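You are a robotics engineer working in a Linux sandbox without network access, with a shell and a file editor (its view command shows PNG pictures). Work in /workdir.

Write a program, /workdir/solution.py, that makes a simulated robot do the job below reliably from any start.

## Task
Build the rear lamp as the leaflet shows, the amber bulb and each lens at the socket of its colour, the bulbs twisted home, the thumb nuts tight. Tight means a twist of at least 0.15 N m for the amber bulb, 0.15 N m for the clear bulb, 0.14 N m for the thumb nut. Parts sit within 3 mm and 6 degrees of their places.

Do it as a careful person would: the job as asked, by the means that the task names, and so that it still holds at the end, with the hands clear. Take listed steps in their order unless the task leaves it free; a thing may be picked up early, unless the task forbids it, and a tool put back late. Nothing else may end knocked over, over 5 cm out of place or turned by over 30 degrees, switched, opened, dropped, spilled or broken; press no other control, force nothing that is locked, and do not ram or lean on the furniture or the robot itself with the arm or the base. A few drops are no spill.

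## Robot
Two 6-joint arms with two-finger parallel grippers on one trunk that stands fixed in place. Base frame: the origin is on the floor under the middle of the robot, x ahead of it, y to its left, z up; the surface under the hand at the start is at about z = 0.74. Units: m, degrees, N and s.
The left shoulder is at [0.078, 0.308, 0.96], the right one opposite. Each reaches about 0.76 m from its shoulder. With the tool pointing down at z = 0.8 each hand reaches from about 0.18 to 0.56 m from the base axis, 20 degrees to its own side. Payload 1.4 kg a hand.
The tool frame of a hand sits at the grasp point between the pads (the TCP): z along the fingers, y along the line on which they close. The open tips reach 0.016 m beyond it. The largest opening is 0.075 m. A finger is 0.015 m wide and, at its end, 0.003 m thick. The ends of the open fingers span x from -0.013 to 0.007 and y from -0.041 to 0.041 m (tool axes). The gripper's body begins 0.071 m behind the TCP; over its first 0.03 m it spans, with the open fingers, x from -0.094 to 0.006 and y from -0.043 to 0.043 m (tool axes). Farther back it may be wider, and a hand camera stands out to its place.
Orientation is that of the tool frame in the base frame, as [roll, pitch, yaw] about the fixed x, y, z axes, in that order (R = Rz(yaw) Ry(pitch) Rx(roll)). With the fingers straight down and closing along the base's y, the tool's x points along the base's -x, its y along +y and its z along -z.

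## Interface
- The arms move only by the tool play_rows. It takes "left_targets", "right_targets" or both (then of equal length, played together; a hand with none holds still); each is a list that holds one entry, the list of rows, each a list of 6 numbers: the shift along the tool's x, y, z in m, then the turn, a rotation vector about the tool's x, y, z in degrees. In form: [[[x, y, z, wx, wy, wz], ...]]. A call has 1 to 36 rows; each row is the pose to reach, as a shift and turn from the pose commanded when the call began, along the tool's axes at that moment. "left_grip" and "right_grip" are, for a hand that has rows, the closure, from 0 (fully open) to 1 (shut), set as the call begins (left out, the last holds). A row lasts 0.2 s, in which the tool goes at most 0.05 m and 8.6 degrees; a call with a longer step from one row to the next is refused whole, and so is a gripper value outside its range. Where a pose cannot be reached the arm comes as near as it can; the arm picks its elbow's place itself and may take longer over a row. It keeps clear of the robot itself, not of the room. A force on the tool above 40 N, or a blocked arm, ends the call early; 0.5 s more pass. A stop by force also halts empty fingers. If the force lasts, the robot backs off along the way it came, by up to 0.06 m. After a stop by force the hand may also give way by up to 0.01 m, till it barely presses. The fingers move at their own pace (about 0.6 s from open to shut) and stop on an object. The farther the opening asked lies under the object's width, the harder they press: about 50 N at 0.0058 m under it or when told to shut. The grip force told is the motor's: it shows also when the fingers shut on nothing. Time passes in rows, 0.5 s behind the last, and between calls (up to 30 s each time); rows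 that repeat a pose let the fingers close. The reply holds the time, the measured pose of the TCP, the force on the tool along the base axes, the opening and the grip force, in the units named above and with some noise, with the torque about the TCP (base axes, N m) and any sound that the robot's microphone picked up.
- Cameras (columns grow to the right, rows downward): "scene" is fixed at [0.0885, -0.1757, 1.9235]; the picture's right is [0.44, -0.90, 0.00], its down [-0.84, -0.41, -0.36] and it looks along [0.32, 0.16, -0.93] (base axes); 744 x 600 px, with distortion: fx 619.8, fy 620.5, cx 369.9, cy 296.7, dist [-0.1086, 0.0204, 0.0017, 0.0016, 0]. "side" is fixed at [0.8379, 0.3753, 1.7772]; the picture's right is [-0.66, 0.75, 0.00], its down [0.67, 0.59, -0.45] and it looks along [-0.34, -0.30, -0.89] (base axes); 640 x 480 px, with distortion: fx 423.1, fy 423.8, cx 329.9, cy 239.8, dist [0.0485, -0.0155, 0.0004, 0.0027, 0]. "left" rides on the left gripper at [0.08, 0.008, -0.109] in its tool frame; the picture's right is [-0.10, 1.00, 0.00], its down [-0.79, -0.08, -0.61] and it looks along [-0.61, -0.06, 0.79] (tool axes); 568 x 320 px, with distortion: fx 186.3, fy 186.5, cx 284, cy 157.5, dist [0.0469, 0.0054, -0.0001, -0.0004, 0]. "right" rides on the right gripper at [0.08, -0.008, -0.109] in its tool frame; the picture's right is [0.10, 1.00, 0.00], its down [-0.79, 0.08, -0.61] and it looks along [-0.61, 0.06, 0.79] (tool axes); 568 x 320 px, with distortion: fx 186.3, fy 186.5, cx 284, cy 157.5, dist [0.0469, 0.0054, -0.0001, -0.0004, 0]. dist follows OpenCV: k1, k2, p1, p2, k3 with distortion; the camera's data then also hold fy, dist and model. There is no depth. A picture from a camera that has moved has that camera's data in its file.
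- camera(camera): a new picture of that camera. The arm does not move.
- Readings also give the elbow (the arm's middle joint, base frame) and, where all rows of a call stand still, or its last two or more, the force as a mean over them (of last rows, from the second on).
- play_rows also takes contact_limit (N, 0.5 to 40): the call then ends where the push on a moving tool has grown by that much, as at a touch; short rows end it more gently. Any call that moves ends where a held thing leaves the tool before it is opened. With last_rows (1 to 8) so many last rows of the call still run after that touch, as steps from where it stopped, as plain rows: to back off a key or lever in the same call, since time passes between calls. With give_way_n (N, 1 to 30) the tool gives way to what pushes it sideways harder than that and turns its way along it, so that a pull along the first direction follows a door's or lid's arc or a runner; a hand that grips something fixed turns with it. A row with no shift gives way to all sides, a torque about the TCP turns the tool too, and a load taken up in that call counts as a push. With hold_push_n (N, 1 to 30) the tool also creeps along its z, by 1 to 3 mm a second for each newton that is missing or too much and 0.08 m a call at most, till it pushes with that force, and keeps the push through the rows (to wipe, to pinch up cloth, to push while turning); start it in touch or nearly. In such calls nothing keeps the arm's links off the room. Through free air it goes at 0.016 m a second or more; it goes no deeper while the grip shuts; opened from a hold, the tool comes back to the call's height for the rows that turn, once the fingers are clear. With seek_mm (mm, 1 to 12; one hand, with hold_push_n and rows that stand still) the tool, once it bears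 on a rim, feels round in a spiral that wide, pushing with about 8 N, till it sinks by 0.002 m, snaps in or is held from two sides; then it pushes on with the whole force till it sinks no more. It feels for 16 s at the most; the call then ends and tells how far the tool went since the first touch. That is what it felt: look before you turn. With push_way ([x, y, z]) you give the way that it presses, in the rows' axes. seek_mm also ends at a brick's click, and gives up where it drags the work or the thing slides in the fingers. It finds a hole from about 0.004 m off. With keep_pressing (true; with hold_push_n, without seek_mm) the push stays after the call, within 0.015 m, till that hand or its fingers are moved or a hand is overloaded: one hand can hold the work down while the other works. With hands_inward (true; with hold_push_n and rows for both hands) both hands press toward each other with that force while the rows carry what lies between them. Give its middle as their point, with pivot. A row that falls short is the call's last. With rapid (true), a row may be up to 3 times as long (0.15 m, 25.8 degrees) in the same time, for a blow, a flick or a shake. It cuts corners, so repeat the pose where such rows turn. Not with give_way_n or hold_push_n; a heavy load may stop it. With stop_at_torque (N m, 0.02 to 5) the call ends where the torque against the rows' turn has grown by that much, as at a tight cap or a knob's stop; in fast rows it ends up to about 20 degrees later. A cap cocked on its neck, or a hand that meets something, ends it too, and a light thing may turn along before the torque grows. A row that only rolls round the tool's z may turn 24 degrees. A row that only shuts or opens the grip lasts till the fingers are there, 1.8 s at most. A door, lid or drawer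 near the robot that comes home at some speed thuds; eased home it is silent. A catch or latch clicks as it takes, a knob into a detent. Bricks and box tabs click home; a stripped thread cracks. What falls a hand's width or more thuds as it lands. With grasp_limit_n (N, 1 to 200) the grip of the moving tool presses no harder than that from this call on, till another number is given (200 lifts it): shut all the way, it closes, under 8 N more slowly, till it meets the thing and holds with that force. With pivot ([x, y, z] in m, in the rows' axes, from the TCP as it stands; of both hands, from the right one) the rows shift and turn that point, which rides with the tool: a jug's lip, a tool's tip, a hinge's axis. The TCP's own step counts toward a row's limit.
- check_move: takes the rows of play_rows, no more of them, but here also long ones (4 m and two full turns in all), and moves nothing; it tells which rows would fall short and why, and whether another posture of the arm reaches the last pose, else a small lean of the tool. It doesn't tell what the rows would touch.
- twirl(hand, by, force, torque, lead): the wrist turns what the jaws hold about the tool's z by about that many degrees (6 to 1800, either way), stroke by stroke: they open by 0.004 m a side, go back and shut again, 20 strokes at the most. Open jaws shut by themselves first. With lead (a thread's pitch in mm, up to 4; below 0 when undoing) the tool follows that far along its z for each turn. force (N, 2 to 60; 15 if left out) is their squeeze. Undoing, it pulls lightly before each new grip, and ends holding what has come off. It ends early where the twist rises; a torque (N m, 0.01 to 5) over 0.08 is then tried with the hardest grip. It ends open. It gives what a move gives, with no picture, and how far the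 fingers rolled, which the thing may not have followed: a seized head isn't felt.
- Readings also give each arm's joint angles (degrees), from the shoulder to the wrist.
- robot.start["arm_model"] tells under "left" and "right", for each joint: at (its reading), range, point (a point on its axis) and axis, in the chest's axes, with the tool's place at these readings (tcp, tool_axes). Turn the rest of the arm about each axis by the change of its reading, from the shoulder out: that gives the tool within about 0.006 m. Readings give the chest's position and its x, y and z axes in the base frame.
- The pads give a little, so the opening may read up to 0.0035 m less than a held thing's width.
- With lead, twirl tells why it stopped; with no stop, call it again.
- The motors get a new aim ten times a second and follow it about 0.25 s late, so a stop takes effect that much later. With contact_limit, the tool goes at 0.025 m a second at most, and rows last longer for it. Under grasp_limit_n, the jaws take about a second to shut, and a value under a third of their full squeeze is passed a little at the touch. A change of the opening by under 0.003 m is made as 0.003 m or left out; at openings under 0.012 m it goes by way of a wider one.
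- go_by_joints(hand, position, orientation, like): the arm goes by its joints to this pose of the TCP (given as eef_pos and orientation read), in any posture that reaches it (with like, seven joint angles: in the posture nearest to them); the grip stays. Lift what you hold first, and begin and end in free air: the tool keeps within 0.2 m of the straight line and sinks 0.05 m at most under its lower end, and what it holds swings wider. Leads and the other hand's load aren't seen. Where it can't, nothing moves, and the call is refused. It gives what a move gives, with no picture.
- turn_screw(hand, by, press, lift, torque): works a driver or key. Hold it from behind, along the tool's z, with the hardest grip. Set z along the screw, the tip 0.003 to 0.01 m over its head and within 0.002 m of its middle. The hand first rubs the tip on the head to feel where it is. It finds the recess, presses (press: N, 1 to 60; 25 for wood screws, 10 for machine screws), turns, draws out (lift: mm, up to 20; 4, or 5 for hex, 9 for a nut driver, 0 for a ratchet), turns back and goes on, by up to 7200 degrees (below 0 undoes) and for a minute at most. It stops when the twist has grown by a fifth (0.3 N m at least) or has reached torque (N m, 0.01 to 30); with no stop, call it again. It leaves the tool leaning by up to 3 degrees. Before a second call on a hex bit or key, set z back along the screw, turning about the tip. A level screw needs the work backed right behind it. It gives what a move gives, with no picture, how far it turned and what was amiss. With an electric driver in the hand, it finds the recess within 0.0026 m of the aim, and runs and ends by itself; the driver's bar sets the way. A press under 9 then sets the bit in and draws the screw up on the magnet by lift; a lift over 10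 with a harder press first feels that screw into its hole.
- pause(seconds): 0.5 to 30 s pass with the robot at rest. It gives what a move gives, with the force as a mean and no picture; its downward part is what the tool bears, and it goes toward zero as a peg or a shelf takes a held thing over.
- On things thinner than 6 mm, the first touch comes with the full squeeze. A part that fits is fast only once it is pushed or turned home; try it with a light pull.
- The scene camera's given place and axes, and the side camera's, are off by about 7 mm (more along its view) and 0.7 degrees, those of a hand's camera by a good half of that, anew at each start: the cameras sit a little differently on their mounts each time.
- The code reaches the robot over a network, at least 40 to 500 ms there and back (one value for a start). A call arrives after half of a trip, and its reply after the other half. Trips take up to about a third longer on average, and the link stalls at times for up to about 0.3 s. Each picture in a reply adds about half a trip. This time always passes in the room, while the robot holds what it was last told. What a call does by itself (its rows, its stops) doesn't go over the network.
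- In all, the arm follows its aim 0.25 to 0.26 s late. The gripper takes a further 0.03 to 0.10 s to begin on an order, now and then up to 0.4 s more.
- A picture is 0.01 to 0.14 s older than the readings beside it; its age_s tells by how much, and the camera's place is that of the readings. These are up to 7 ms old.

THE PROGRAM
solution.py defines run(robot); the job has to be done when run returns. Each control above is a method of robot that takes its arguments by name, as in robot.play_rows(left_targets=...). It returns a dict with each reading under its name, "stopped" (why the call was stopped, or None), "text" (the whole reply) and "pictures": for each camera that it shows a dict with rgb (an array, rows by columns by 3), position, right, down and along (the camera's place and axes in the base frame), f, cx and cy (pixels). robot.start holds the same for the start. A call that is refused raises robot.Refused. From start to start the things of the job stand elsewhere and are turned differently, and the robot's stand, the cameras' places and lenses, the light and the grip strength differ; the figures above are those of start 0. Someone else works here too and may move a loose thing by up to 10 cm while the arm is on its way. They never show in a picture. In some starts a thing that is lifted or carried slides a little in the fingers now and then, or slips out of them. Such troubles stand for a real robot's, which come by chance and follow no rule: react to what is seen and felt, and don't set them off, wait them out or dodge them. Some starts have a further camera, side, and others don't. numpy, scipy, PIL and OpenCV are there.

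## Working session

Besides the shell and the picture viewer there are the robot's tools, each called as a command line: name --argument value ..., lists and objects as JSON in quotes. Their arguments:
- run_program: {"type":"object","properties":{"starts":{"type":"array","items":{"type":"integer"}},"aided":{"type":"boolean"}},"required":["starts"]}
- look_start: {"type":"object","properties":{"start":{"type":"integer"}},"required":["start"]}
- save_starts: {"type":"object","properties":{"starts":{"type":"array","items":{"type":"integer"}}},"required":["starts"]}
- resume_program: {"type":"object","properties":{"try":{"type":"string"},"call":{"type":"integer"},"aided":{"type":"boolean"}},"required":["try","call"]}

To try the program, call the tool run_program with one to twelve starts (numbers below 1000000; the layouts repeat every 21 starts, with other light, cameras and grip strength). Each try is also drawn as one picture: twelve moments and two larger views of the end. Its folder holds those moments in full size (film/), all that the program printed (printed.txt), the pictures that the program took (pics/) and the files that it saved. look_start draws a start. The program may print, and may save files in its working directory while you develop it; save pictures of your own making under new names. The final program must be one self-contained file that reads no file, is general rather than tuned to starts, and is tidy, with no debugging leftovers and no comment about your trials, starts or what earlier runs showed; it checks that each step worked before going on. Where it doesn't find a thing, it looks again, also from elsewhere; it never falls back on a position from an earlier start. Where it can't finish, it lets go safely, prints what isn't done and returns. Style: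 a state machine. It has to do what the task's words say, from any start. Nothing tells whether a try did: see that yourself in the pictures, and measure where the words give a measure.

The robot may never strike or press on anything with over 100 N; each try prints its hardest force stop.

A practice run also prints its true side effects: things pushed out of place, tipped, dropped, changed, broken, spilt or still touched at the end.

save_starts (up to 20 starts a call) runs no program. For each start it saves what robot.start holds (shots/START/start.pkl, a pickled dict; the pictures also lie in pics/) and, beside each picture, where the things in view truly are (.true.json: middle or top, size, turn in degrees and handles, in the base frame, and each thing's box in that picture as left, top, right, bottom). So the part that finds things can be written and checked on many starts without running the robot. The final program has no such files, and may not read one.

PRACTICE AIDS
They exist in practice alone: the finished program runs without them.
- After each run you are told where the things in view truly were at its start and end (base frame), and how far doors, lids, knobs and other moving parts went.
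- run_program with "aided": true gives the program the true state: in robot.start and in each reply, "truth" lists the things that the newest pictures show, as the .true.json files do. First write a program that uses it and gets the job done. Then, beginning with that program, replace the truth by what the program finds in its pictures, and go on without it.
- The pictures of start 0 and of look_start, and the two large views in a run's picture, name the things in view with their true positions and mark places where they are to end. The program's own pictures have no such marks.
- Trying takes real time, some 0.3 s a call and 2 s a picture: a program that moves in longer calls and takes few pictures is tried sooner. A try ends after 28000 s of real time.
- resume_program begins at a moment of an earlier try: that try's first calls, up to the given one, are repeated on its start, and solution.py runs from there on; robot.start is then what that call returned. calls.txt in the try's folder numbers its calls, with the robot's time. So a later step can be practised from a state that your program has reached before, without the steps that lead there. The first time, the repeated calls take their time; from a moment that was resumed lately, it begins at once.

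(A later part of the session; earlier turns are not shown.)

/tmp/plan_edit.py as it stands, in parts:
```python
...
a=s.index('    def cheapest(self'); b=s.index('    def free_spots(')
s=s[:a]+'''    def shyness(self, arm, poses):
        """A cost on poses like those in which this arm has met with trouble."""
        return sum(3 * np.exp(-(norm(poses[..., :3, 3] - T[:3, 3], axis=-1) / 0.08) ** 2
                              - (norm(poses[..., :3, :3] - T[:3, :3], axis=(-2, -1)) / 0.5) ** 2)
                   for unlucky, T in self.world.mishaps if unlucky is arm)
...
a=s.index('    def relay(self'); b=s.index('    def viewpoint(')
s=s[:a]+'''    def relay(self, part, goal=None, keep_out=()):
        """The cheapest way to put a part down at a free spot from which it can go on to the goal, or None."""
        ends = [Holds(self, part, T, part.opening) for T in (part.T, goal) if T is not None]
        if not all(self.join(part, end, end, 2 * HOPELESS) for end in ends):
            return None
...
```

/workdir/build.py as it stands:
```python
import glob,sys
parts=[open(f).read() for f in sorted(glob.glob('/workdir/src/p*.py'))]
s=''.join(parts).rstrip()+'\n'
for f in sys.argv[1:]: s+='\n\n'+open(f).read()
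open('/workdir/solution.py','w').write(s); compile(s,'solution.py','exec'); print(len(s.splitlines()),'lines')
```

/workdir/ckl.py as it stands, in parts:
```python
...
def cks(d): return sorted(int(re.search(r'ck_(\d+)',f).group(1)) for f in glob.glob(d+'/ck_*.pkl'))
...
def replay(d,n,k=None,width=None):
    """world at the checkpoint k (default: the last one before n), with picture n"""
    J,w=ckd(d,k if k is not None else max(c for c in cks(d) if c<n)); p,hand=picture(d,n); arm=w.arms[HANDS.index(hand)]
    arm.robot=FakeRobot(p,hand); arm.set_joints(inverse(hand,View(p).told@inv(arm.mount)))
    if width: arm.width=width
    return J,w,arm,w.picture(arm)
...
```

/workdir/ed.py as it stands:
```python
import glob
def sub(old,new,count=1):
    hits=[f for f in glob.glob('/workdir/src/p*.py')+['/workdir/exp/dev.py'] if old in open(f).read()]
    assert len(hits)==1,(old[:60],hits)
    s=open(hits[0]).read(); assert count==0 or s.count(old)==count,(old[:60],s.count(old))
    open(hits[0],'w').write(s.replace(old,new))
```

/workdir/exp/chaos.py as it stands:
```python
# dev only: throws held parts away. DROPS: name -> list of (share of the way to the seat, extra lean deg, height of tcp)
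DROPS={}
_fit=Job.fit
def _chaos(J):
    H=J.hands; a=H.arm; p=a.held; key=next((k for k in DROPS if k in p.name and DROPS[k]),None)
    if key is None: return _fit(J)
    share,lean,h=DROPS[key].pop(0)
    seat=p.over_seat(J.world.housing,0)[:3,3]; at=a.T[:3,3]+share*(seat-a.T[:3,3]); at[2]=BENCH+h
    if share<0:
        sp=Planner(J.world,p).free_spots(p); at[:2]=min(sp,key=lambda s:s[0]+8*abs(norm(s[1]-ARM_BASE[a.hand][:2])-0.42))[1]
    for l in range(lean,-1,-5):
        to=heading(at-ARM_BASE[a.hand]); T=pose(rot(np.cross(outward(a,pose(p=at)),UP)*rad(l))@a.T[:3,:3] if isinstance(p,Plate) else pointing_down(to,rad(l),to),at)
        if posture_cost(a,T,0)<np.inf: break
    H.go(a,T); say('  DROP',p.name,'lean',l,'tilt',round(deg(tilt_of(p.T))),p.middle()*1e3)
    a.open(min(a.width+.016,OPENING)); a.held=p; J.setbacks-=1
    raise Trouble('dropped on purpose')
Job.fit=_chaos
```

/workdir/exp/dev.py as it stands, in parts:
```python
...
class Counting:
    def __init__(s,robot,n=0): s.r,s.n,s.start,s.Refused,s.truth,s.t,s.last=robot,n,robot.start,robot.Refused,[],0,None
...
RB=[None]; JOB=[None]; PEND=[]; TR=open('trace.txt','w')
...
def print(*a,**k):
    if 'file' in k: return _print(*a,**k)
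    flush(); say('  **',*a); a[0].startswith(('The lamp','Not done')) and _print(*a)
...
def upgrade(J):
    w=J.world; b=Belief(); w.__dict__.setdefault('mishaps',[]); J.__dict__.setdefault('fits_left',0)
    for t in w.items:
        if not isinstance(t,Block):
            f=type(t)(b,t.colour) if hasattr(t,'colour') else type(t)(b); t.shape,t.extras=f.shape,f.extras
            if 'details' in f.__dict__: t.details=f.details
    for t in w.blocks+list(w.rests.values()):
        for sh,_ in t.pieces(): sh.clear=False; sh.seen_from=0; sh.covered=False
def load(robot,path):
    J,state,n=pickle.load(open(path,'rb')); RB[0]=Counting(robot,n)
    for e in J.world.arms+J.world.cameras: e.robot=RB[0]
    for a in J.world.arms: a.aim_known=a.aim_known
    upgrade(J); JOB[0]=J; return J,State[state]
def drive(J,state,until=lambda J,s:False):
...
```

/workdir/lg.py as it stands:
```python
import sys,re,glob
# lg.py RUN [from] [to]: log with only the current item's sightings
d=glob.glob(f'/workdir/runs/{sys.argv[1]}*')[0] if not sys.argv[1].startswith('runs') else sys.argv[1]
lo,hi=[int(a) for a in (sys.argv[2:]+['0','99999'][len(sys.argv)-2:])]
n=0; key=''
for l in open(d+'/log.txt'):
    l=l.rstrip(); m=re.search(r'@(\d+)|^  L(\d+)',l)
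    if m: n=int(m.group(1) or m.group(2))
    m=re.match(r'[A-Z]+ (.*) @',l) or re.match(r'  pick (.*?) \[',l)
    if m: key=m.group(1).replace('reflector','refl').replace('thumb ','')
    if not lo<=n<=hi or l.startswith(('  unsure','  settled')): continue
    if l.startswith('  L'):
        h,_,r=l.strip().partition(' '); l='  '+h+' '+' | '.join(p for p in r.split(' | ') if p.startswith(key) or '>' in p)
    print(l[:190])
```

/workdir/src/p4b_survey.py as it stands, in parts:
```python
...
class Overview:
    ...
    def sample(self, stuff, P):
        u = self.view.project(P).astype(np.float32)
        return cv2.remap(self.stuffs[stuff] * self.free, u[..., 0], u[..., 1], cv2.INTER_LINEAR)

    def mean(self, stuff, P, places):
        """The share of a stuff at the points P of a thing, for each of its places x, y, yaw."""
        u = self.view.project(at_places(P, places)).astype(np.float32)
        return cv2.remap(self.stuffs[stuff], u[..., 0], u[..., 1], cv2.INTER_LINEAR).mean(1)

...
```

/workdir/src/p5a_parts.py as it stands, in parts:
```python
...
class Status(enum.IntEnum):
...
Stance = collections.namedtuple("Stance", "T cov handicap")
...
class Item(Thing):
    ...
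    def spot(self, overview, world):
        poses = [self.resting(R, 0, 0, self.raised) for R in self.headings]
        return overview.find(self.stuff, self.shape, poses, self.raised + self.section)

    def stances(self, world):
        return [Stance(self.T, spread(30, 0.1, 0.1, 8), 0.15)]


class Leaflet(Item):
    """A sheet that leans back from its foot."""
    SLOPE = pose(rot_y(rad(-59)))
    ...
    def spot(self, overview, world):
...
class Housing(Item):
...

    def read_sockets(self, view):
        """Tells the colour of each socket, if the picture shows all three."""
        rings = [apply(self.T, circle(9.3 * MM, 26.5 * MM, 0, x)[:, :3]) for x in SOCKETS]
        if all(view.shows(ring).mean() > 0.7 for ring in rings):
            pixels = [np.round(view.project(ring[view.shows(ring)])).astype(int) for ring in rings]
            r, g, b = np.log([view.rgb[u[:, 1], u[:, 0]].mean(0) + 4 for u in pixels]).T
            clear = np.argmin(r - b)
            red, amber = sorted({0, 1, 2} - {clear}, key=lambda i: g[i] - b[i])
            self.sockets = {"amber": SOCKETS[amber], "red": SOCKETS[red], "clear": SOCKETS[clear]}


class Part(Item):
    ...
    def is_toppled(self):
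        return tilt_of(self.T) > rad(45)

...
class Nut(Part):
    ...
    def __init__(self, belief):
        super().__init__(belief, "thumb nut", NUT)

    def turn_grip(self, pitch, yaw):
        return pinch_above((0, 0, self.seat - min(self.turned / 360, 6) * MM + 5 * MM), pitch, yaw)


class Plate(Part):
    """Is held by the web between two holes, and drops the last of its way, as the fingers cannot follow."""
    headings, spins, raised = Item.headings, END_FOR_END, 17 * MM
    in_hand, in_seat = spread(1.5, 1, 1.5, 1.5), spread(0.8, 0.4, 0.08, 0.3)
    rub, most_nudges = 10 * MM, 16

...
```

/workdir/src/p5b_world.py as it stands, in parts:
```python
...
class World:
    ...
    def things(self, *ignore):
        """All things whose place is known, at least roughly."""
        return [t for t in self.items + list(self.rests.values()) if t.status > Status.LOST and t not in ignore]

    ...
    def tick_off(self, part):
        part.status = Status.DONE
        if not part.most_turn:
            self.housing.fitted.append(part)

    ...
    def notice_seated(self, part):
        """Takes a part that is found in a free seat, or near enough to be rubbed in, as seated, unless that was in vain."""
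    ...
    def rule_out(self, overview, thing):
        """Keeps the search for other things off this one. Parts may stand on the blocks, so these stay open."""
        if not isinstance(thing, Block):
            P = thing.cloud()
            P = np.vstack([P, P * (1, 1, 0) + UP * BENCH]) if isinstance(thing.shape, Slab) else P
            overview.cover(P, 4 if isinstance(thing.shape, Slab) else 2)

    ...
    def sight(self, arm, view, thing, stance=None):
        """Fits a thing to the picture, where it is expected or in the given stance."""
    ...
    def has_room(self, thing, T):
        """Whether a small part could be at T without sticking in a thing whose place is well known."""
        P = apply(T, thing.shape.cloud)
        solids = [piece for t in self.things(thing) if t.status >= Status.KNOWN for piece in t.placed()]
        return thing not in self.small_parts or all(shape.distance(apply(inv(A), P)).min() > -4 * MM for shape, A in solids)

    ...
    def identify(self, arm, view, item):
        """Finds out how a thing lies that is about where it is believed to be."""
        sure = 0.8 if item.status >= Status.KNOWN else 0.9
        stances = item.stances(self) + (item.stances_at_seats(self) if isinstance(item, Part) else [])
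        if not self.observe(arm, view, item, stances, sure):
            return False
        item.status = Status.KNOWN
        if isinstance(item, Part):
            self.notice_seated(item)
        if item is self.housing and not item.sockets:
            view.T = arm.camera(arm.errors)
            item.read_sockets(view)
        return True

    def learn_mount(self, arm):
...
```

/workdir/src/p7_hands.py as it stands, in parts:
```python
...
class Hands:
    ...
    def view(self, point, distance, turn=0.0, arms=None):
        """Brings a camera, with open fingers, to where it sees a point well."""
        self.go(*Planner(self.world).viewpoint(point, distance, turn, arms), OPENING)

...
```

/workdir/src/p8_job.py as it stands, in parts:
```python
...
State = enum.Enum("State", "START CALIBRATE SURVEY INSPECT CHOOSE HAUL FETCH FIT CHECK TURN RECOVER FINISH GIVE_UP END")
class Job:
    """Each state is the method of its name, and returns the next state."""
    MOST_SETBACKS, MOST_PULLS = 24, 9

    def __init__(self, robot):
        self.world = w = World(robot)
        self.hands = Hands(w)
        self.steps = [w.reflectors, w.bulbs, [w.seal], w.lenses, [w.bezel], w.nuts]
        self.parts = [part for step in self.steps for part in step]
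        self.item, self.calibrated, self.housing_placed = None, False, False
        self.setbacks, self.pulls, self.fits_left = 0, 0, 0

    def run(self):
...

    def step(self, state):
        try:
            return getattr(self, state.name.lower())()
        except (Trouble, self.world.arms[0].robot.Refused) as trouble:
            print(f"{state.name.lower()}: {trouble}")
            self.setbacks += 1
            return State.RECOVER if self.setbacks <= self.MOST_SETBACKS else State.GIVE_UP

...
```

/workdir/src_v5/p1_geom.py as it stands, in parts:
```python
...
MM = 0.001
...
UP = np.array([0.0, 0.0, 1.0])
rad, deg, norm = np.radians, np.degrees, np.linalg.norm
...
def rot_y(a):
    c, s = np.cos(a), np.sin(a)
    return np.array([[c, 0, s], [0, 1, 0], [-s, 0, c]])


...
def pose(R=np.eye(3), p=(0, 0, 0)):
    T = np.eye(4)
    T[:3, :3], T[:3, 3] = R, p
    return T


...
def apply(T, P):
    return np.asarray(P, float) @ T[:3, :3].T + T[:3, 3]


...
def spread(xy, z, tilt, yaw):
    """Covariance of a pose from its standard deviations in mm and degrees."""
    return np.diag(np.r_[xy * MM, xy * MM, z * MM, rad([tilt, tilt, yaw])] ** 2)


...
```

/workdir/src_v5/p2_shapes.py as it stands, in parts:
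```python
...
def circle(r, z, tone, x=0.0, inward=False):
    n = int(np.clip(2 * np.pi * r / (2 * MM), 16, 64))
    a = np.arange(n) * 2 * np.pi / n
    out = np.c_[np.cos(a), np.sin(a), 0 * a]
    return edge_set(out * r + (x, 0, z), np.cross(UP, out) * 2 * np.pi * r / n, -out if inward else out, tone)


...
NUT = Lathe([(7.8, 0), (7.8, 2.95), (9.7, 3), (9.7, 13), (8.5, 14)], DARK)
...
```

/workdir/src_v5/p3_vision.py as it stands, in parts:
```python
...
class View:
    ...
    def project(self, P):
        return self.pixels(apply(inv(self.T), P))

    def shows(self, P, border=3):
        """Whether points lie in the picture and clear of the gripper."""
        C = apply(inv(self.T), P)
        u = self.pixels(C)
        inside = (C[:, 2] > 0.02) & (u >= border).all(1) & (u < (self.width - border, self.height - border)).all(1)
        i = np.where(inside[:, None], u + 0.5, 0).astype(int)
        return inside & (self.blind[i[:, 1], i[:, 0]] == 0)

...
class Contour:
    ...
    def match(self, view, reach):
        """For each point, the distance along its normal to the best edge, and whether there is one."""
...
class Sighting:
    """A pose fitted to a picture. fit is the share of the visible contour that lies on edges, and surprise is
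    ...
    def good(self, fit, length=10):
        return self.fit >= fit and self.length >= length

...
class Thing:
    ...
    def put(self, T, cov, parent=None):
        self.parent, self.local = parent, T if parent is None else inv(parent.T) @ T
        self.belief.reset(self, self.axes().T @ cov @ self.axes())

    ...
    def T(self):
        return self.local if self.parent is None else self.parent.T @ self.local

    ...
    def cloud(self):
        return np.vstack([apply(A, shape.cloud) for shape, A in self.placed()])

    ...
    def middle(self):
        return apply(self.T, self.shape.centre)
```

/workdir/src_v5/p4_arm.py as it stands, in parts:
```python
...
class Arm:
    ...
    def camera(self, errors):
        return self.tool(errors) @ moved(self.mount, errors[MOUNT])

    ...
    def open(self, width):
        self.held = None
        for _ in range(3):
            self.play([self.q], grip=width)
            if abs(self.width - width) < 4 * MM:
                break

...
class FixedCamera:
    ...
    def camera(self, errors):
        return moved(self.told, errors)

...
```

resume_program --try "runs/065_start14" --call 772 --aided true

```text
start 14: the program ran to its end; ended at 2035 s after 140 calls; force stops 0; side effects: lamp lens on the floor; picture: runs/066_start14/film.png
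truly, at the start (base frame, m): lamp housing middle [0.575, -0.014, 0.764], turned -90.0 degrees; reflector bowl middle [0.453, 0.475, 0.756], turned 128.0 degrees; amber lens middle [0.513, -0.51, 0.759], turned 3.0 degrees; reflector bowl middle [0.531, 0.336, 0.764], turned -83.0 degrees; red lens middle [0.44, -0.117, 0.759], turned -26.0 degrees; reflector bowl middle [0.701, -0.015, 0.756], turned -122.0 degrees; clear lens middle [0.548, -0.348, 0.759], turned 28.0 degrees; blue seal middle [0.697, 0.346, 0.758], turned -63.0 degrees; chrome bezel middle [0.668, -0.385, 0.76], turned -87.0 degrees; amber bulb middle [0.378, 0.235, 0.751], turned -53.0 degrees; clear bulb middle [0.435, 0.021, 0.751], turned 159.0 degrees; clear bulb middle [0.367, 0.351, 0.751], turned -45.0 degrees; thumb nut middle [0.388, -0.271, 0.747], turned 120.0 degrees; thumb nut middle [0.445, -0.452, 0.747], turned -158.0 degrees; bulb block middle [0.433, 0.276, 0.748], turned -90.0 degrees; reflector block middle [0.53, 0.299, 0.747], turned -98.0 degrees
truly, at the end (base frame, m): lamp housing middle [0.444, -0.102, 0.764], turned -75.0 degrees; amber lens middle [0.418, -0.032, 0.791], turned -173.0 degrees; reflector bowl middle [0.437, -0.104, 0.764], turned -127.0 degrees; clear lens middle [0.457, -0.175, 0.791], turned -170.0 degrees; blue seal middle [0.438, -0.103, 0.771], turned -74.0 degrees; chrome bezel middle [0.438, -0.103, 0.779], turned -75.0 degrees; clear bulb middle [0.437, -0.104, 0.777], turned 30.0 degrees; thumb nut middle [0.606, -0.356, 0.747], turned 27.0 degrees; thumb nut middle [0.445, -0.452, 0.747], turned -158.0 degrees; bezel rest middle [0.668, -0.385, 0.748], turned -87.0 degrees; spark plug carton middle [0.463, -0.841, 0.751], turned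 -86.0 degrees; fuse carton middle [0.538, -0.846, 0.75], turned -93.0 degrees; hose clip carton middle [0.618, -0.841, 0.752], turned -88.0 degrees
setbacks 12
```

```bash
cd /workdir && python3 lg.py 066 | grep -v "survey left\|survey right" | cut -c1-150 | head -130
```

```text
SURVEY housing @772 t0
  survey scene [ 334. -610.  588.] leaflet  | housing e[-3,4,0] | bezel e[-3,-1,-1]t28/0 | reflector block  | bulb block  | thumb nut e[-3,5,0]
INSPECT housing @774 t1705
  L778 housing 0.77~0.77/355e[-1,2,0]
INSPECT bezel @778 t1715
  L780 bezel 0.44>0.83/219e[-1,3,-2]t28/27
INSPECT thumb nut @780 t1718
  L782 nut 0.92/61e[-3,4,0] | nut 1.00/37e[-2,4,0]
FETCH bezel @782 t1724
  pick bezel [ 515.5 -135.3  760.7] right cost 7.3 lean 9 pitch 36 -> [ 434.8 -100.8  808.6]
  L786 bezel 0.90/340e[-2,4,0]t28/27
  L788 bezel 0.91/319e[-3,4,0]t28/28
  shut 14.7 34.3 z30
  L794 bezel 0.80/326e[-3,5,-1]t28/31
FIT bezel @794 t1746
  L798 bezel 0.79/326e[-2,4,-2]t2/1
  L800 bezel 0.80/328e[-3,5,-2]t2/1
  release bezel off [ 0.1  2.6 31.4] tilt 1.1 F [ 0.1 -2.   1. ]
CHECK bezel @807 t1774
  seated 0.82 d2.0 [ 0.4 -0.9 -1.3] t0
  astray 0.90 d4.0 [ 0.4  0.  -2.3] t2
  L812 bezel? 0.82>0.90/483e[-2,5,1]
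  L817 
  pressed [-0.5 -0.6 -2. ] True h -1.4
  L823 
  pressed [0. 0. 0.] True h -2.2
CHECK bezel @827 t1821
  seated 0.75 d1.0 [ 0.4 -0.6 -0.5] t0
  astray 0.87 d5.1 [-0.2  1.  -2.7] t3
  L830 bezel 0.75~0.87/487e[-4,3,0]
FETCH thumb nut @830 t1825
  pick thumb nut [ 385.5 -266.6  747. ] right cost 1.4 lean 0 pitch 0 -> [ 471.2 -232.3  791.6]
  L834 nut 1.00/38e[-2,4,0]
  L836 nut 1.00/49e[-3,5,0]
  shut 18.9 27.5 z19
  L844 nut 1.00/27e[-3,6,0]t1/1
FIT thumb nut @844 t1850
  DROP thumb nut lean 30 tilt 29 [ 498.1 -348.1  828.3]
  ** fit: dropped on purpose
RECOVER thumb nut @846 t1856
  shut 0.0 31.7 z99
SURVEY thumb nut @851 t1863
  survey scene [ 334. -610.  588.] leaflet  | reflector block  | bulb block  | thumb nut e[-212,278,0]t180/0
INSPECT thumb nut @853 t1870
  L857 nut? 0.00>1.00/8e[-212,278,0]t180/0
  L859 nut? 0.92~0.82/9e[-212,278,0]t180/0
  L861 nut? 0.50>0.78/7e[-212,278,0]t180/0
SURVEY thumb nut @861 t1893
  survey scene [ 334. -610.  588.] leaflet  | reflector block  | bulb block  | thumb nut e[-194,208,0]t180/0
INSPECT thumb nut @863 t1901
  L866 nut? 0.00>0.96/8e[-194,208,0]t180/0
  L868 nut? 0.00>0.93/5e[-194,208,0]t180/0
  L870 nut? 0.78>0.94/13e[-194,208,0]t180/0
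SURVEY thumb nut @870 t1920
  survey scene [ 334. -610.  588.] leaflet  | reflector block  | bulb block  | thumb nut e[-174,136,0]t180/0
INSPECT thumb nut @872 t1928
  L875 nut? 0.00>0.92/5e[-174,136,0]t180/0
  L879 nut? 0.78>0.86/13e[-174,136,0]t180/0
  L881 nut? 0.00>1.00/7e[-174,136,0]t180/0
SURVEY thumb nut @881 t1949
  survey scene [ 334. -610.  588.] leaflet  | reflector block  | bulb block  | thumb nut e[-232,350,0]t180/0
INSPECT thumb nut @883 t1956
  L886 nut? 0.00>0.46/39e[-232,350,0]t180/0
  L888 nut? 0.00>0.54/29e[-232,350,0]t180/0
  L892 nut? 0.00>0.52/48e[-232,350,0]t180/0
SURVEY thumb nut @892 t1978
  survey scene [ 334. -610.  588.] leaflet  | reflector block  | bulb block  | thumb nut e[-234,380,0]t180/0
INSPECT thumb nut @895 t1990
  L900 nut 0.91/11e[-233,383,0]t180/0
FETCH thumb nut @900 t2001
  ** fetch: there is no way to bring the thumb nut to its seat
RECOVER thumb nut @900 t2001
SURVEY thumb nut @902 t2007
INSPECT housing @902 t2007
  L906 housing 0.90/232e[-2,5,0]
INSPECT thumb nut @906 t2020
  L908 nut 0.97/38e[-3,4,0]
HAUL thumb nut @908 t2024
FETCH thumb nut @908 t2024
  ** fetch: there is no way to bring the thumb nut to its seat
RECOVER thumb nut @908 t2024
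SURVEY thumb nut @910 t2030
INSPECT thumb nut @910 t2030
  L912 nut 1.00/37e[-3,4,0]
HAUL thumb nut @912 t2034
FETCH thumb nut @912 t2034
  ** fetch: there is no way to bring the thumb nut to its seat
END RECOVER calls 912 t 2034.4 real 181 cpu 32 setbacks 12
```

```bash
cd /workdir && ls runs/066_start14/pics | head -50 | tr '\n' ' '; python3 - <<'EOF'
import cv2,glob
f=sorted(glob.glob('/workdir/runs/066_start14/pics/*scene.png'))[-1]
im=cv2.imread(f); cv2.imwrite('/workdir/v/a.jpg',cv2.resize(im[130:470,200:640],None,fx=2,fy=2,interpolation=cv2.INTER_CUBIC))
EOF
```

```text
841_scene.json 841_scene.png 845_right.json 845_right.png 847_right.json 847_right.png 849_right.json 849_right.png 853_right.json 853_right.png 855_right.json 855_right.png 861_right.json 861_right.png 863_right.json 863_right.png 865_right.json 865_right.png 867_right.json 867_right.png 877_right.json 877_right.png 879_right.json 879_right.png 884_right.json 884_right.png 891_right.json 891_right.png 898_right.json 898_right.png 902_right.json 902_right.png 904_right.json 904_right.png 912_right.json 912_right.png 921_scene.json 921_scene.png 925_right.json 925_right.png 927_right.json 927_right.png 929_right.json 929_right.png 931_scene.json 931_scene.png 934_right.json 934_right.png 936_right.json 936_right.png 
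```

View /workdir/v/a.jpg

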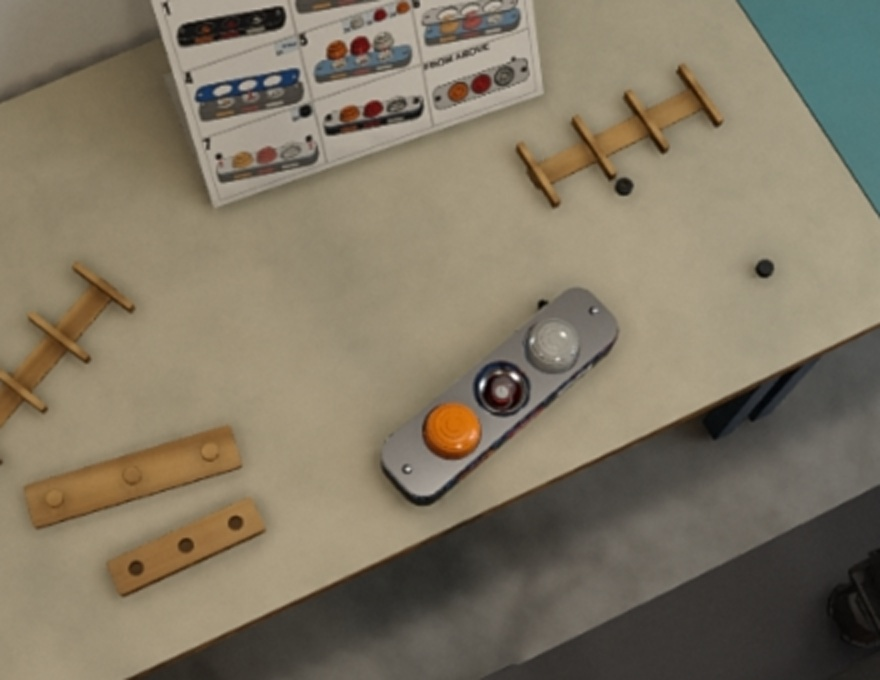

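```bash
cd /workdir && cat > ed1.py <<'EOF'
from ed import sub
sub('''        broad = [self.housing, self.seal, self.bezel, *self.rests.values()]
        for thing in self.things(*broad):
            self.rule_out(overview, thing)
        overview.tops = overview.free
        for thing in set(self.things()).intersection(broad):
            self.rule_out(overview, thing)
        for second, item in itertools.product((False, True), self.items):
            if item.status == Status.LOST and item in self.small_parts:
                self.spot(eye, overview, item, 0.28 if second else 0.48, second and item.fallen)
            elif item.status == Status.LOST:
                self.spot(eye, overview, item, 0.3, item.fallen)
''','''        for thing in self.things(self.housing, self.seal, self.bezel):
            self.rule_out(overview, thing)
        overview.tops = overview.free
        for thing in self.things(*self.small_parts):
            self.rule_out(overview, thing)
        for second, item in itertools.product((False, True), self.items):
            if item.status == Status.LOST and item in self.small_parts:
                self.spot(eye, overview, item, 0.28 if second else 0.48, second and item.fallen and item in self.lenses)
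            elif item.status == Status.LOST:
                self.spot(eye, overview, item, 0.3, item.fallen)
''')
sub('''on_top, also on the broad things."""''','''on_top, also on the housing and the plates."""''')
sub('''Parts may stand on the blocks, so these stay open."""
        if not isinstance(thing, Block):''','''Parts may lie on the wooden ones, so these stay open."""
        if not isinstance(thing, (Block, Rest)):''')
sub('''        for stance in () if best.good(sure) else stances:
''','''        if thing.status < Status.KNOWN and not (best.length > 18 and self.has_room(thing, best.T)):
            best, merit = Sighting(thing.T), 0
        for stance in () if best.good(sure) else stances:
''')
EOF
python3 ed1.py
cat > exp/y.py <<'EOF'
def run(robot):
    J,state=load(robot,'/workdir/runs/066_start14/ck_851.pkl'); w=J.world; J.setbacks=0
    DROPS.update({'nut':[(0.5,0,0.1),(0.8,0,0.12),(-1,0,0.15)]})
    drive(J,State.SURVEY,lambda J,s:J.setbacks>8 or RB[0].n>1200 or s is State.TURN)
EOF
python3 build.py exp/dev.py exp/chaos.py exp/y.py
```

```text
2822 lines
```

resume_program --try "runs/066_start14" --call 851 --aided true

```text
start 14: the program ran to its end; ended at 2083 s after 112 calls; force stops 0; side effects: lamp lens on the floor; picture: runs/067_start14/film.png
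truly, at the start (base frame, m): lamp housing middle [0.575, -0.014, 0.764], turned -90.0 degrees; reflector bowl middle [0.453, 0.475, 0.756], turned 128.0 degrees; amber lens middle [0.513, -0.51, 0.759], turned 3.0 degrees; reflector bowl middle [0.531, 0.336, 0.764], turned -83.0 degrees; red lens middle [0.44, -0.117, 0.759], turned -26.0 degrees; reflector bowl middle [0.701, -0.015, 0.756], turned -122.0 degrees; clear lens middle [0.548, -0.348, 0.759], turned 28.0 degrees; blue seal middle [0.697, 0.346, 0.758], turned -63.0 degrees; chrome bezel middle [0.668, -0.385, 0.76], turned -87.0 degrees; amber bulb middle [0.378, 0.235, 0.751], turned -53.0 degrees; clear bulb middle [0.435, 0.021, 0.751], turned 159.0 degrees; clear bulb middle [0.367, 0.351, 0.751], turned -45.0 degrees; thumb nut middle [0.388, -0.271, 0.747], turned 120.0 degrees; thumb nut middle [0.445, -0.452, 0.747], turned -158.0 degrees; bulb block middle [0.433, 0.276, 0.748], turned -90.0 degrees; reflector block middle [0.53, 0.299, 0.747], turned -98.0 degrees
truly, at the end (base frame, m): lamp housing middle [0.444, -0.102, 0.764], turned -75.0 degrees; amber lens middle [0.418, -0.032, 0.791], turned -173.0 degrees; reflector bowl middle [0.437, -0.103, 0.764], turned -127.0 degrees; clear lens middle [0.459, -0.174, 0.791], turned -170.0 degrees; blue seal middle [0.438, -0.103, 0.771], turned -75.0 degrees; chrome bezel middle [0.438, -0.103, 0.779], turned -75.0 degrees; clear bulb middle [0.438, -0.104, 0.777], turned 30.0 degrees; thumb nut middle [0.606, -0.356, 0.747], turned 27.0 degrees; thumb nut middle [0.474, -0.236, 0.795], turned -149.0 degrees; bezel rest middle [0.668, -0.385, 0.748], turned -87.0 degrees; leaflet middle [0.868, -0.127, 0.873], turned -94.0 degrees
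setbacks 0
```

```bash
cd /workdir && python3 lg.py 067 | grep -v "survey left\|survey right" | cut -c1-150 | head -130
```

```text
SURVEY thumb nut @851 t0
  survey scene [ 334. -610.  588.] leaflet  | reflector block  | bulb block  | thumb nut e[-4,2,0]t180/0
INSPECT thumb nut @853 t1870
  L859 nut 0.80~0.82/46e[-5,4,0]t180/0
FETCH thumb nut @859 t1882
  pick thumb nut [ 442.  -448.   746.5] right cost 1.5 lean 0 pitch 0 -> [ 470.8 -232.5  791.6]
  L863 nut 0.93/41e[-4,4,0]t180/0 | nut 1.00/39e[-3,4,0]
  L865 nut? 0.69/48e[-4,4,0]t180/0 | nut 1.00/47e[-3,4,0]
  shut 18.9 28.6 z19
  L870 nut 1.00/28e[-4,3,-2]t1/1
FIT thumb nut @870 t1899
  DROP thumb nut lean 0 tilt 1 [ 454.  -339.7  824.5]
  ** fit: dropped on purpose
RECOVER thumb nut @872 t1905
  shut 0.0 9.3 z97
SURVEY thumb nut @877 t1912
  survey scene [ 334. -608.  588.] leaflet  | reflector block  | bulb block  | thumb nut e[-2,2,0]
INSPECT thumb nut @879 t1918
  L883 nut 0.92/30e[-4,4,0]t180/0 | nut 0.97/37e[-3,4,0]
FETCH thumb nut @883 t1927
  pick thumb nut [ 453.5 -340.   747. ] right cost 1.4 lean 0 pitch 0 -> [ 471.1 -233.2  791.5]
  L887 nut 0.98/38e[-4,4,0]t180/0 | nut 1.00/39e[-3,4,0]
  L889 nut 0.91/42e[-4,4,0]t180/0 | nut 0.97/47e[-3,4,0]
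  shut 18.6 26.5 z21
  L896 nut 1.00/28e[-4,3,0]
FIT thumb nut @896 t1949
  DROP thumb nut lean 0 tilt 1 [ 466.5 -255.6  847.4]
  ** fit: dropped on purpose
RECOVER thumb nut @898 t1956
  shut 0.0 36.4 z121
SURVEY thumb nut @903 t1963
INSPECT thumb nut @903 t1963
  L906 nut? 0.36>0.47/21e[2,76,42]
  L908 nut 0.98/53e[-4,4,0]t180/0 | nut? 0.43>0.65/12e[2,76,42]
  L910 nut? 0.40>0.50/40e[2,76,42]
SURVEY thumb nut @910 t1978
  survey scene [ 334. -608.  588.] leaflet  | reflector block  | bulb block  | thumb nut e[-2,2,0]
INSPECT thumb nut @912 t1986
  L917 nut 0.94/30e[-4,4,0]t180/0 | nut 1.00/36e[-3,4,0]
FETCH thumb nut @917 t1995
  pick thumb nut [ 460.9 -327.8  747. ] right cost 1.4 lean 0 pitch 0 -> [ 470.9 -232.9  791.4]
  L921 nut 1.00/41e[-3,4,0]
  L923 nut 0.97/48e[-3,4,0]
  shut 18.4 27.8 z20
  L930 nut 0.95/26e[-3,5,0]
FIT thumb nut @930 t2018
  DROP thumb nut lean 0 tilt 0 [ 463.7 -377.2  876.8]
  !! 932 heard: thud
  ** fit: dropped on purpose
RECOVER thumb nut @932 t2023
  shut 0.0 24.0 z149
SURVEY thumb nut @936 t2028
  survey scene [ 334. -608.  588.] leaflet  | reflector block  | bulb block  | thumb nut e[-1,2,0]
INSPECT thumb nut @938 t2033
  L942 nut 1.00/31e[-4,4,0]t180/0 | nut 1.00/37e[-3,4,0]
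FETCH thumb nut @942 t2042
  pick thumb nut [ 463.7 -377.9  747. ] right cost 1.4 lean 0 pitch 0 -> [ 470.9 -233.   791.4]
  L946 nut 0.95/43e[-4,4,0]t180/0 | nut 1.00/39e[-3,4,0]
  L948 nut 0.83/49e[-4,4,0]t180/0 | nut 0.97/47e[-3,4,0]
  shut 19.0 28.5 z21
  L953 nut 1.00/26e[-4,4,0]
FIT thumb nut @953 t2060
  L955 nut 1.00/26e[-3,5,0]t1/1
  L957 nut 0.79/26e[-3,5,1]t1/1
  stir [ 0.8 -0.2  3.5] [-0.1 -0.9  6. ]
  stir [ 1.3 -0.7  3.7] [-1.5  1.3 -3.4]
  release thumb nut off [ 0.1 -1.4  0.6] tilt 0.4 F [-4.5  0.5  1.6]
  L961 nut? 0.31~0.31/26e[-1,4,0]
END TURN calls 963 t 2082.7 real 89 cpu 9 setbacks 0
```

```bash
cd /workdir && python3 - <<'EOF'
from ckl import *
d='/workdir/runs/067_start14'
out=[]
for n,k in ((859,859),(908,912),(865,859),(923,917)):
    J,w,arm,v=replay(d,n,k)
    row=[]
    for nut in w.nuts:
        u=np.round(v.project(nut.middle()[None])[0]).astype(int)
        im=np.pad(v.rgb[...,::-1],((40,40),(40,40),(0,0)))[max(u[1]+20,0):u[1]+60,max(u[0]+20,0):u[0]+60]
        if im.shape[:2]!=(40,40): im=np.zeros((40,40,3),np.uint8)
        row.append(cv2.resize((255*(im/255.)**0.6).astype(np.uint8),None,fx=6,fy=6,interpolation=cv2.INTER_CUBIC))
    out.append(np.vstack(row))
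cv2.imwrite('v/a.jpg',np.hstack(out))
EOF
```

```text
(no output)
```

View /workdir/v/a.jpg

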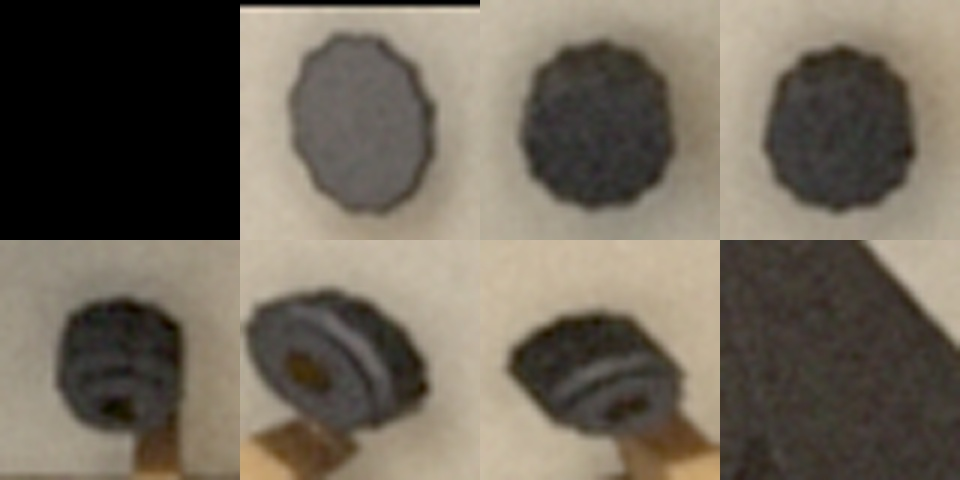

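```bash
cd /workdir && cat > t33.py <<'EOF'
from ckl import *
def hole(view,nut,T):
    top=apply(T,nut.shape.centre)+UP*7*MM
    inner,outer=(np.array([sample(view.lab[...,c],view.project(top+circle(r*MM,0,0)[:,:3])) for c in range(3)]) for r in (1.2,5.6))
    return inner.mean(1)-np.median(outer,1)
for d in ['/workdir/runs/067_start14']+sorted(glob.glob('/workdir/runs/057_*')):
    res=[]
    for l in open(d+'/log.txt'):
        m=re.match(r'  L(\d+) (.*)',l)
        if not m or 'nut' not in l or len(res)>(40 if '067' in d else 14): continue
        n=int(m.group(1))
        try: J,w,arm,v=replay(d,n,min(c for c in cks(d) if c>=n) if 'INSPECT' else None)
        except Exception as e: continue
        for nut in w.nuts:
            if nut.parent is None and nut.status==2 and v.shows(nut.cloud()).all() and norm(nut.middle()-v.T[:3,3])<0.24:
                s=w.sight(arm,v,nut)
                if s.good(0.6,18): h=hole(v,nut,s.T); res.append(f"{'*' if '067' in d and nut.middle()[0]>0.58 else ''}{h[0]:.0f},{h[2]:.0f}")
    print(d[-11:],*res)
EOF
python3 t33.py
```

```text
067_start14 *-4,-0 0,0 0,1 -0,-0 *-5,1
057_start12 0,-0 -0,0 0,-0 0,0 -0,0 -0,-0 -0,-1 -0,-0 0,-1
057_start13 0,-0 0,-0 -0,-1 0,-1 0,0 0,0 0,1 0,-0 0,0 -0,-0 -0,-0 -1,-0 6,0 0,-1 0,-1
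057_start14 0,-0 -1,-0 -0,0 1,-0 1,-0 -0,-0 -1,-1 1,1 1,0 -1,-0
057_start15 0,-0 0,0 -0,-1
057_start16 0,0 -0,-0 0,-0 -0,-0 0,-1 0,-0 0,-0 -0,0 0,0 0,-0 -0,0 0,0 0,-0 -0,0 -0,-0
/057_start5 -0,-1 0,-0 -0,-0 -0,-0 -0,-0 0,0
```

```bash
cd /workdir && cat > ed1.py <<'EOF'
from ed import sub
sub('''        item.status = Status.KNOWN
        if isinstance(item, Part):
            self.notice_seated(item)
        if item is self.housing and not item.sockets:
            view.T = arm.camera(arm.errors)
            item.read_sockets(view)
        return True
''','''        item.status, view.T = Status.KNOWN, arm.camera(arm.errors)
        item.read(view)
        if isinstance(item, Part):
            self.notice_seated(item)
        return True
''')
sub('''        return [Stance(self.T, spread(30, 0.1, 0.1, 8), 0.15)]
''','''        return [Stance(self.T, spread(30, 0.1, 0.1, 8), 0.15)]

    def read(self, view):
        """Takes from a picture, to which its outline was fitted, what the outline does not tell."""
''')
sub('''    def read_sockets(self, view):''','''    def read(self, view):''')
sub('''        if all(view.shows(ring).mean() > 0.7 for ring in rings):''','''        if not self.sockets and all(view.shows(ring).mean() > 0.7 for ring in rings):''')
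sub('''        super().__init__(belief, "thumb nut", NUT)

''','''        super().__init__(belief, "thumb nut", NUT)

    def read(self, view):
        """Upside down it has much the same outline, but shows the dark hole of its thread."""
        rings = [self.middle() + circle(r * MM, 7 * MM, 0)[:, :3] for r in (1.2, 5.6)]
        if self.fallen and abs(self.T[2, 2]) > 0.9 and view.shows(rings[1]).all():
            hole, face = (np.median(sample(view.lab[..., 0], view.project(ring))) for ring in rings)
            if face - hole < 0.8 if self.is_toppled() else face - hole > 2.2:
                self.put(self.T @ pose(rot_y(np.pi), 2 * self.shape.centre), spread(1, 0.3, 0.2, 0.1))

''')
sub('''    MOST_SETBACKS, MOST_PULLS = 24, 9
''','''    MOST_STEPS, MOST_SETBACKS, MOST_PULLS = 600, 24, 9
''')
sub('''        self.setbacks, self.pulls, self.fits_left = 0, 0, 0
''','''        self.count, self.setbacks, self.pulls, self.fits_left = 0, 0, 0, 0
''')
sub('''    def step(self, state):
        try:
''','''    def step(self, state):
        self.count += 1
        if state in (State.CHOOSE, State.SURVEY) and self.count > self.MOST_STEPS:
            return State.GIVE_UP
        try:
''')
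sub("J.__dict__.setdefault('fits_left',0)","J.__dict__.setdefault('fits_left',0); J.__dict__.setdefault('count',0)")
EOF
python3 ed1.py
cat > exp/y.py <<'EOF'
def run(robot):
    J,state=load(robot,'/workdir/runs/067_start14/ck_953.pkl'); w=J.world; J.setbacks=0
    def until(J,s):
        if s is State.TURN:
            w.tick_off(J.item); 
        return J.setbacks>8 or RB[0].n>1200 or s is State.TURN
    drive(J,state,until)
    drive(J,State.CHOOSE,until)
EOF
python3 build.py exp/dev.py exp/chaos.py exp/y.py
```

```text
2838 lines
```

resume_program --try "runs/067_start14" --call 953 --aided true

```text
start 14: the program ran to its end; ended at 2230 s after 70 calls; force stops 0; side effects: lamp lens on the floor; picture: runs/068_start14/film.png
truly, at the start (base frame, m): lamp housing middle [0.575, -0.014, 0.764], turned -90.0 degrees; reflector bowl middle [0.453, 0.475, 0.756], turned 128.0 degrees; amber lens middle [0.513, -0.51, 0.759], turned 3.0 degrees; reflector bowl middle [0.531, 0.336, 0.764], turned -83.0 degrees; red lens middle [0.44, -0.117, 0.759], turned -26.0 degrees; reflector bowl middle [0.701, -0.015, 0.756], turned -122.0 degrees; clear lens middle [0.548, -0.348, 0.759], turned 28.0 degrees; blue seal middle [0.697, 0.346, 0.758], turned -63.0 degrees; chrome bezel middle [0.668, -0.385, 0.76], turned -87.0 degrees; amber bulb middle [0.378, 0.235, 0.751], turned -53.0 degrees; clear bulb middle [0.435, 0.021, 0.751], turned 159.0 degrees; clear bulb middle [0.367, 0.351, 0.751], turned -45.0 degrees; thumb nut middle [0.388, -0.271, 0.747], turned 120.0 degrees; thumb nut middle [0.445, -0.452, 0.747], turned -158.0 degrees; bulb block middle [0.433, 0.276, 0.748], turned -90.0 degrees; reflector block middle [0.53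, 0.299, 0.747], turned -98.0 degrees
truly, at the end (base frame, m): lamp housing middle [0.444, -0.101, 0.764], turned -74.0 degrees; amber lens middle [0.418, -0.032, 0.791], turned -172.0 degrees; reflector bowl middle [0.438, -0.103, 0.764], turned -121.0 degrees; clear lens middle [0.459, -0.174, 0.791], turned -170.0 degrees; blue seal middle [0.438, -0.103, 0.771], turned -74.0 degrees; chrome bezel middle [0.439, -0.102, 0.779], turned -74.0 degrees; clear bulb middle [0.438, -0.103, 0.777], turned 31.0 degrees; thumb nut middle [0.401, 0.03, 0.795], turned 19.0 degrees; thumb nut middle [0.475, -0.236, 0.795], turned -150.0 degrees; bulb block middle [0.433, 0.276, 0.748], turned -90.0 degrees; reflector block middle [0.53, 0.299, 0.747], turned -98.0 degrees; seal rest middle [0.698, 0.346, 0.748], turned -63.0 degrees
setbacks 0
setbacks 0
```

```bash
cd /workdir && python3 lg.py 068 | grep -v "survey left\|survey right" | cut -c1-150 | head -130
```

```text
FIT thumb nut @953 t0
  L955 nut 1.00/26e[-3,5,0]
  L957 nut 0.64/26e[-3,5,1]t1/0
  stir [ 0.6 -1.2  2.9] [-1.3 -1.1  6. ]
  stir [ 0.6 -1.9  2.7] [ 4.7  0.6 -1.5]
  release thumb nut off [-0.3 -1.1  0.1] tilt 0.3 F [-5.4 -0.8  0.9]
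  L961 nut? 0.31~0.31/26e[-1,4,0]
END TURN calls 963 t 2082.5 real 33 cpu 1 setbacks 0
FETCH thumb nut @963 t2082
  pick thumb nut [ 602.  -352.2  746.9] right cost 3.3 lean 25 pitch 25 -> [398.8  33.5 791.8]
  L966 nut 0.98/50e[-4,4,0]t180/180
FETCH thumb nut @967 t2089
  pick thumb nut [ 602.2 -352.4  746.9] right cost 8.9 lean 50 pitch 130 -> [ 419.1 -482.9  749.7]
  L969 nut 0.88/55e[-4,3,0]t180/180
  L971 nut 0.79~0.77/50e[-4,3,0]t180/180
  shut 19.0 28.1 z17
  L976 nut 0.84/20e[-4,3,-1]t180/179
  L979 nut 1.00/19e[-3,4,0]t91/90
  release thumb nut off [-0.2  0.   0. ] tilt 0.3 F [-1.9  1.4  4.9]
  L983 nut 1.00/33e[-3,4,0]t90/90
FETCH thumb nut @983 t2134
  pick thumb nut [ 419.6 -474.   749.7] right cost 10.6 lean 25 pitch 65 -> [ 424.  -475.6  742.7]
  L985 nut 0.95/34e[-4,4,0]t90/90
  L987 nut 0.97/41e[-4,4,0]t90/90
  shut 19.0 27.7 z18
  L993 nut 0.93/19e[-3,5,-1]t90/90
  L995 nut 0.70/19e[-2,3,0]t21/21
  release thumb nut off [ 0.1  0.  -0.1] tilt 0.8 F [0.5 1.2 4.5]
  L999 nut 0.53>0.86/64e[-3,4,0]
FETCH thumb nut @999 t2175
  pick thumb nut [ 422.  -473.3  747. ] right cost 1.6 lean 10 pitch 10 -> [398.6  33.9 791.8]
  L1001 nut 1.00/46e[-3,4,0]
  L1003 nut 1.00/51e[-3,4,0]
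  shut 19.0 26.9 z20
  L1008 nut 1.00/31e[-3,3,-1]
FIT thumb nut @1008 t2190
  L1010 nut 1.00/30e[-2,4,1]
  L1012 nut 1.00/30e[-2,4,0]t1/1
  stir [2.1 1.7 3.1] [-0.9 -0.8  3. ]
  stir [1.  1.8 1.6] [ 0.4  0.2 -3.5]
  release thumb nut off [ 0.6  0.6 -1.1] tilt 1.0 F [ 3.1  2.7 -1.6]
  L1021 nut 0.61/27e[-1,5,1]t1/0
END TURN calls 1023 t 2229.8 real 103 cpu 23 setbacks 0
```

```bash
cd /workdir && rm -rf src_v5 && cp -r src src_v5 && python3 build.py exp/dev.py && cat tr.sh
```

```text
2809 lines
for d in runs/$1_*; do echo $d; grep -E "^  \*\*|^END|!!|Traceback" $d/log.txt | cut -c1-150 | awk '{k=$0; gsub(/[0-9]+/,"",k); if(k==p){n++} else {if(n)print "     x"n+1; n=0; print}; p=k} END{if(n)print "    x"n+1}'; done
```

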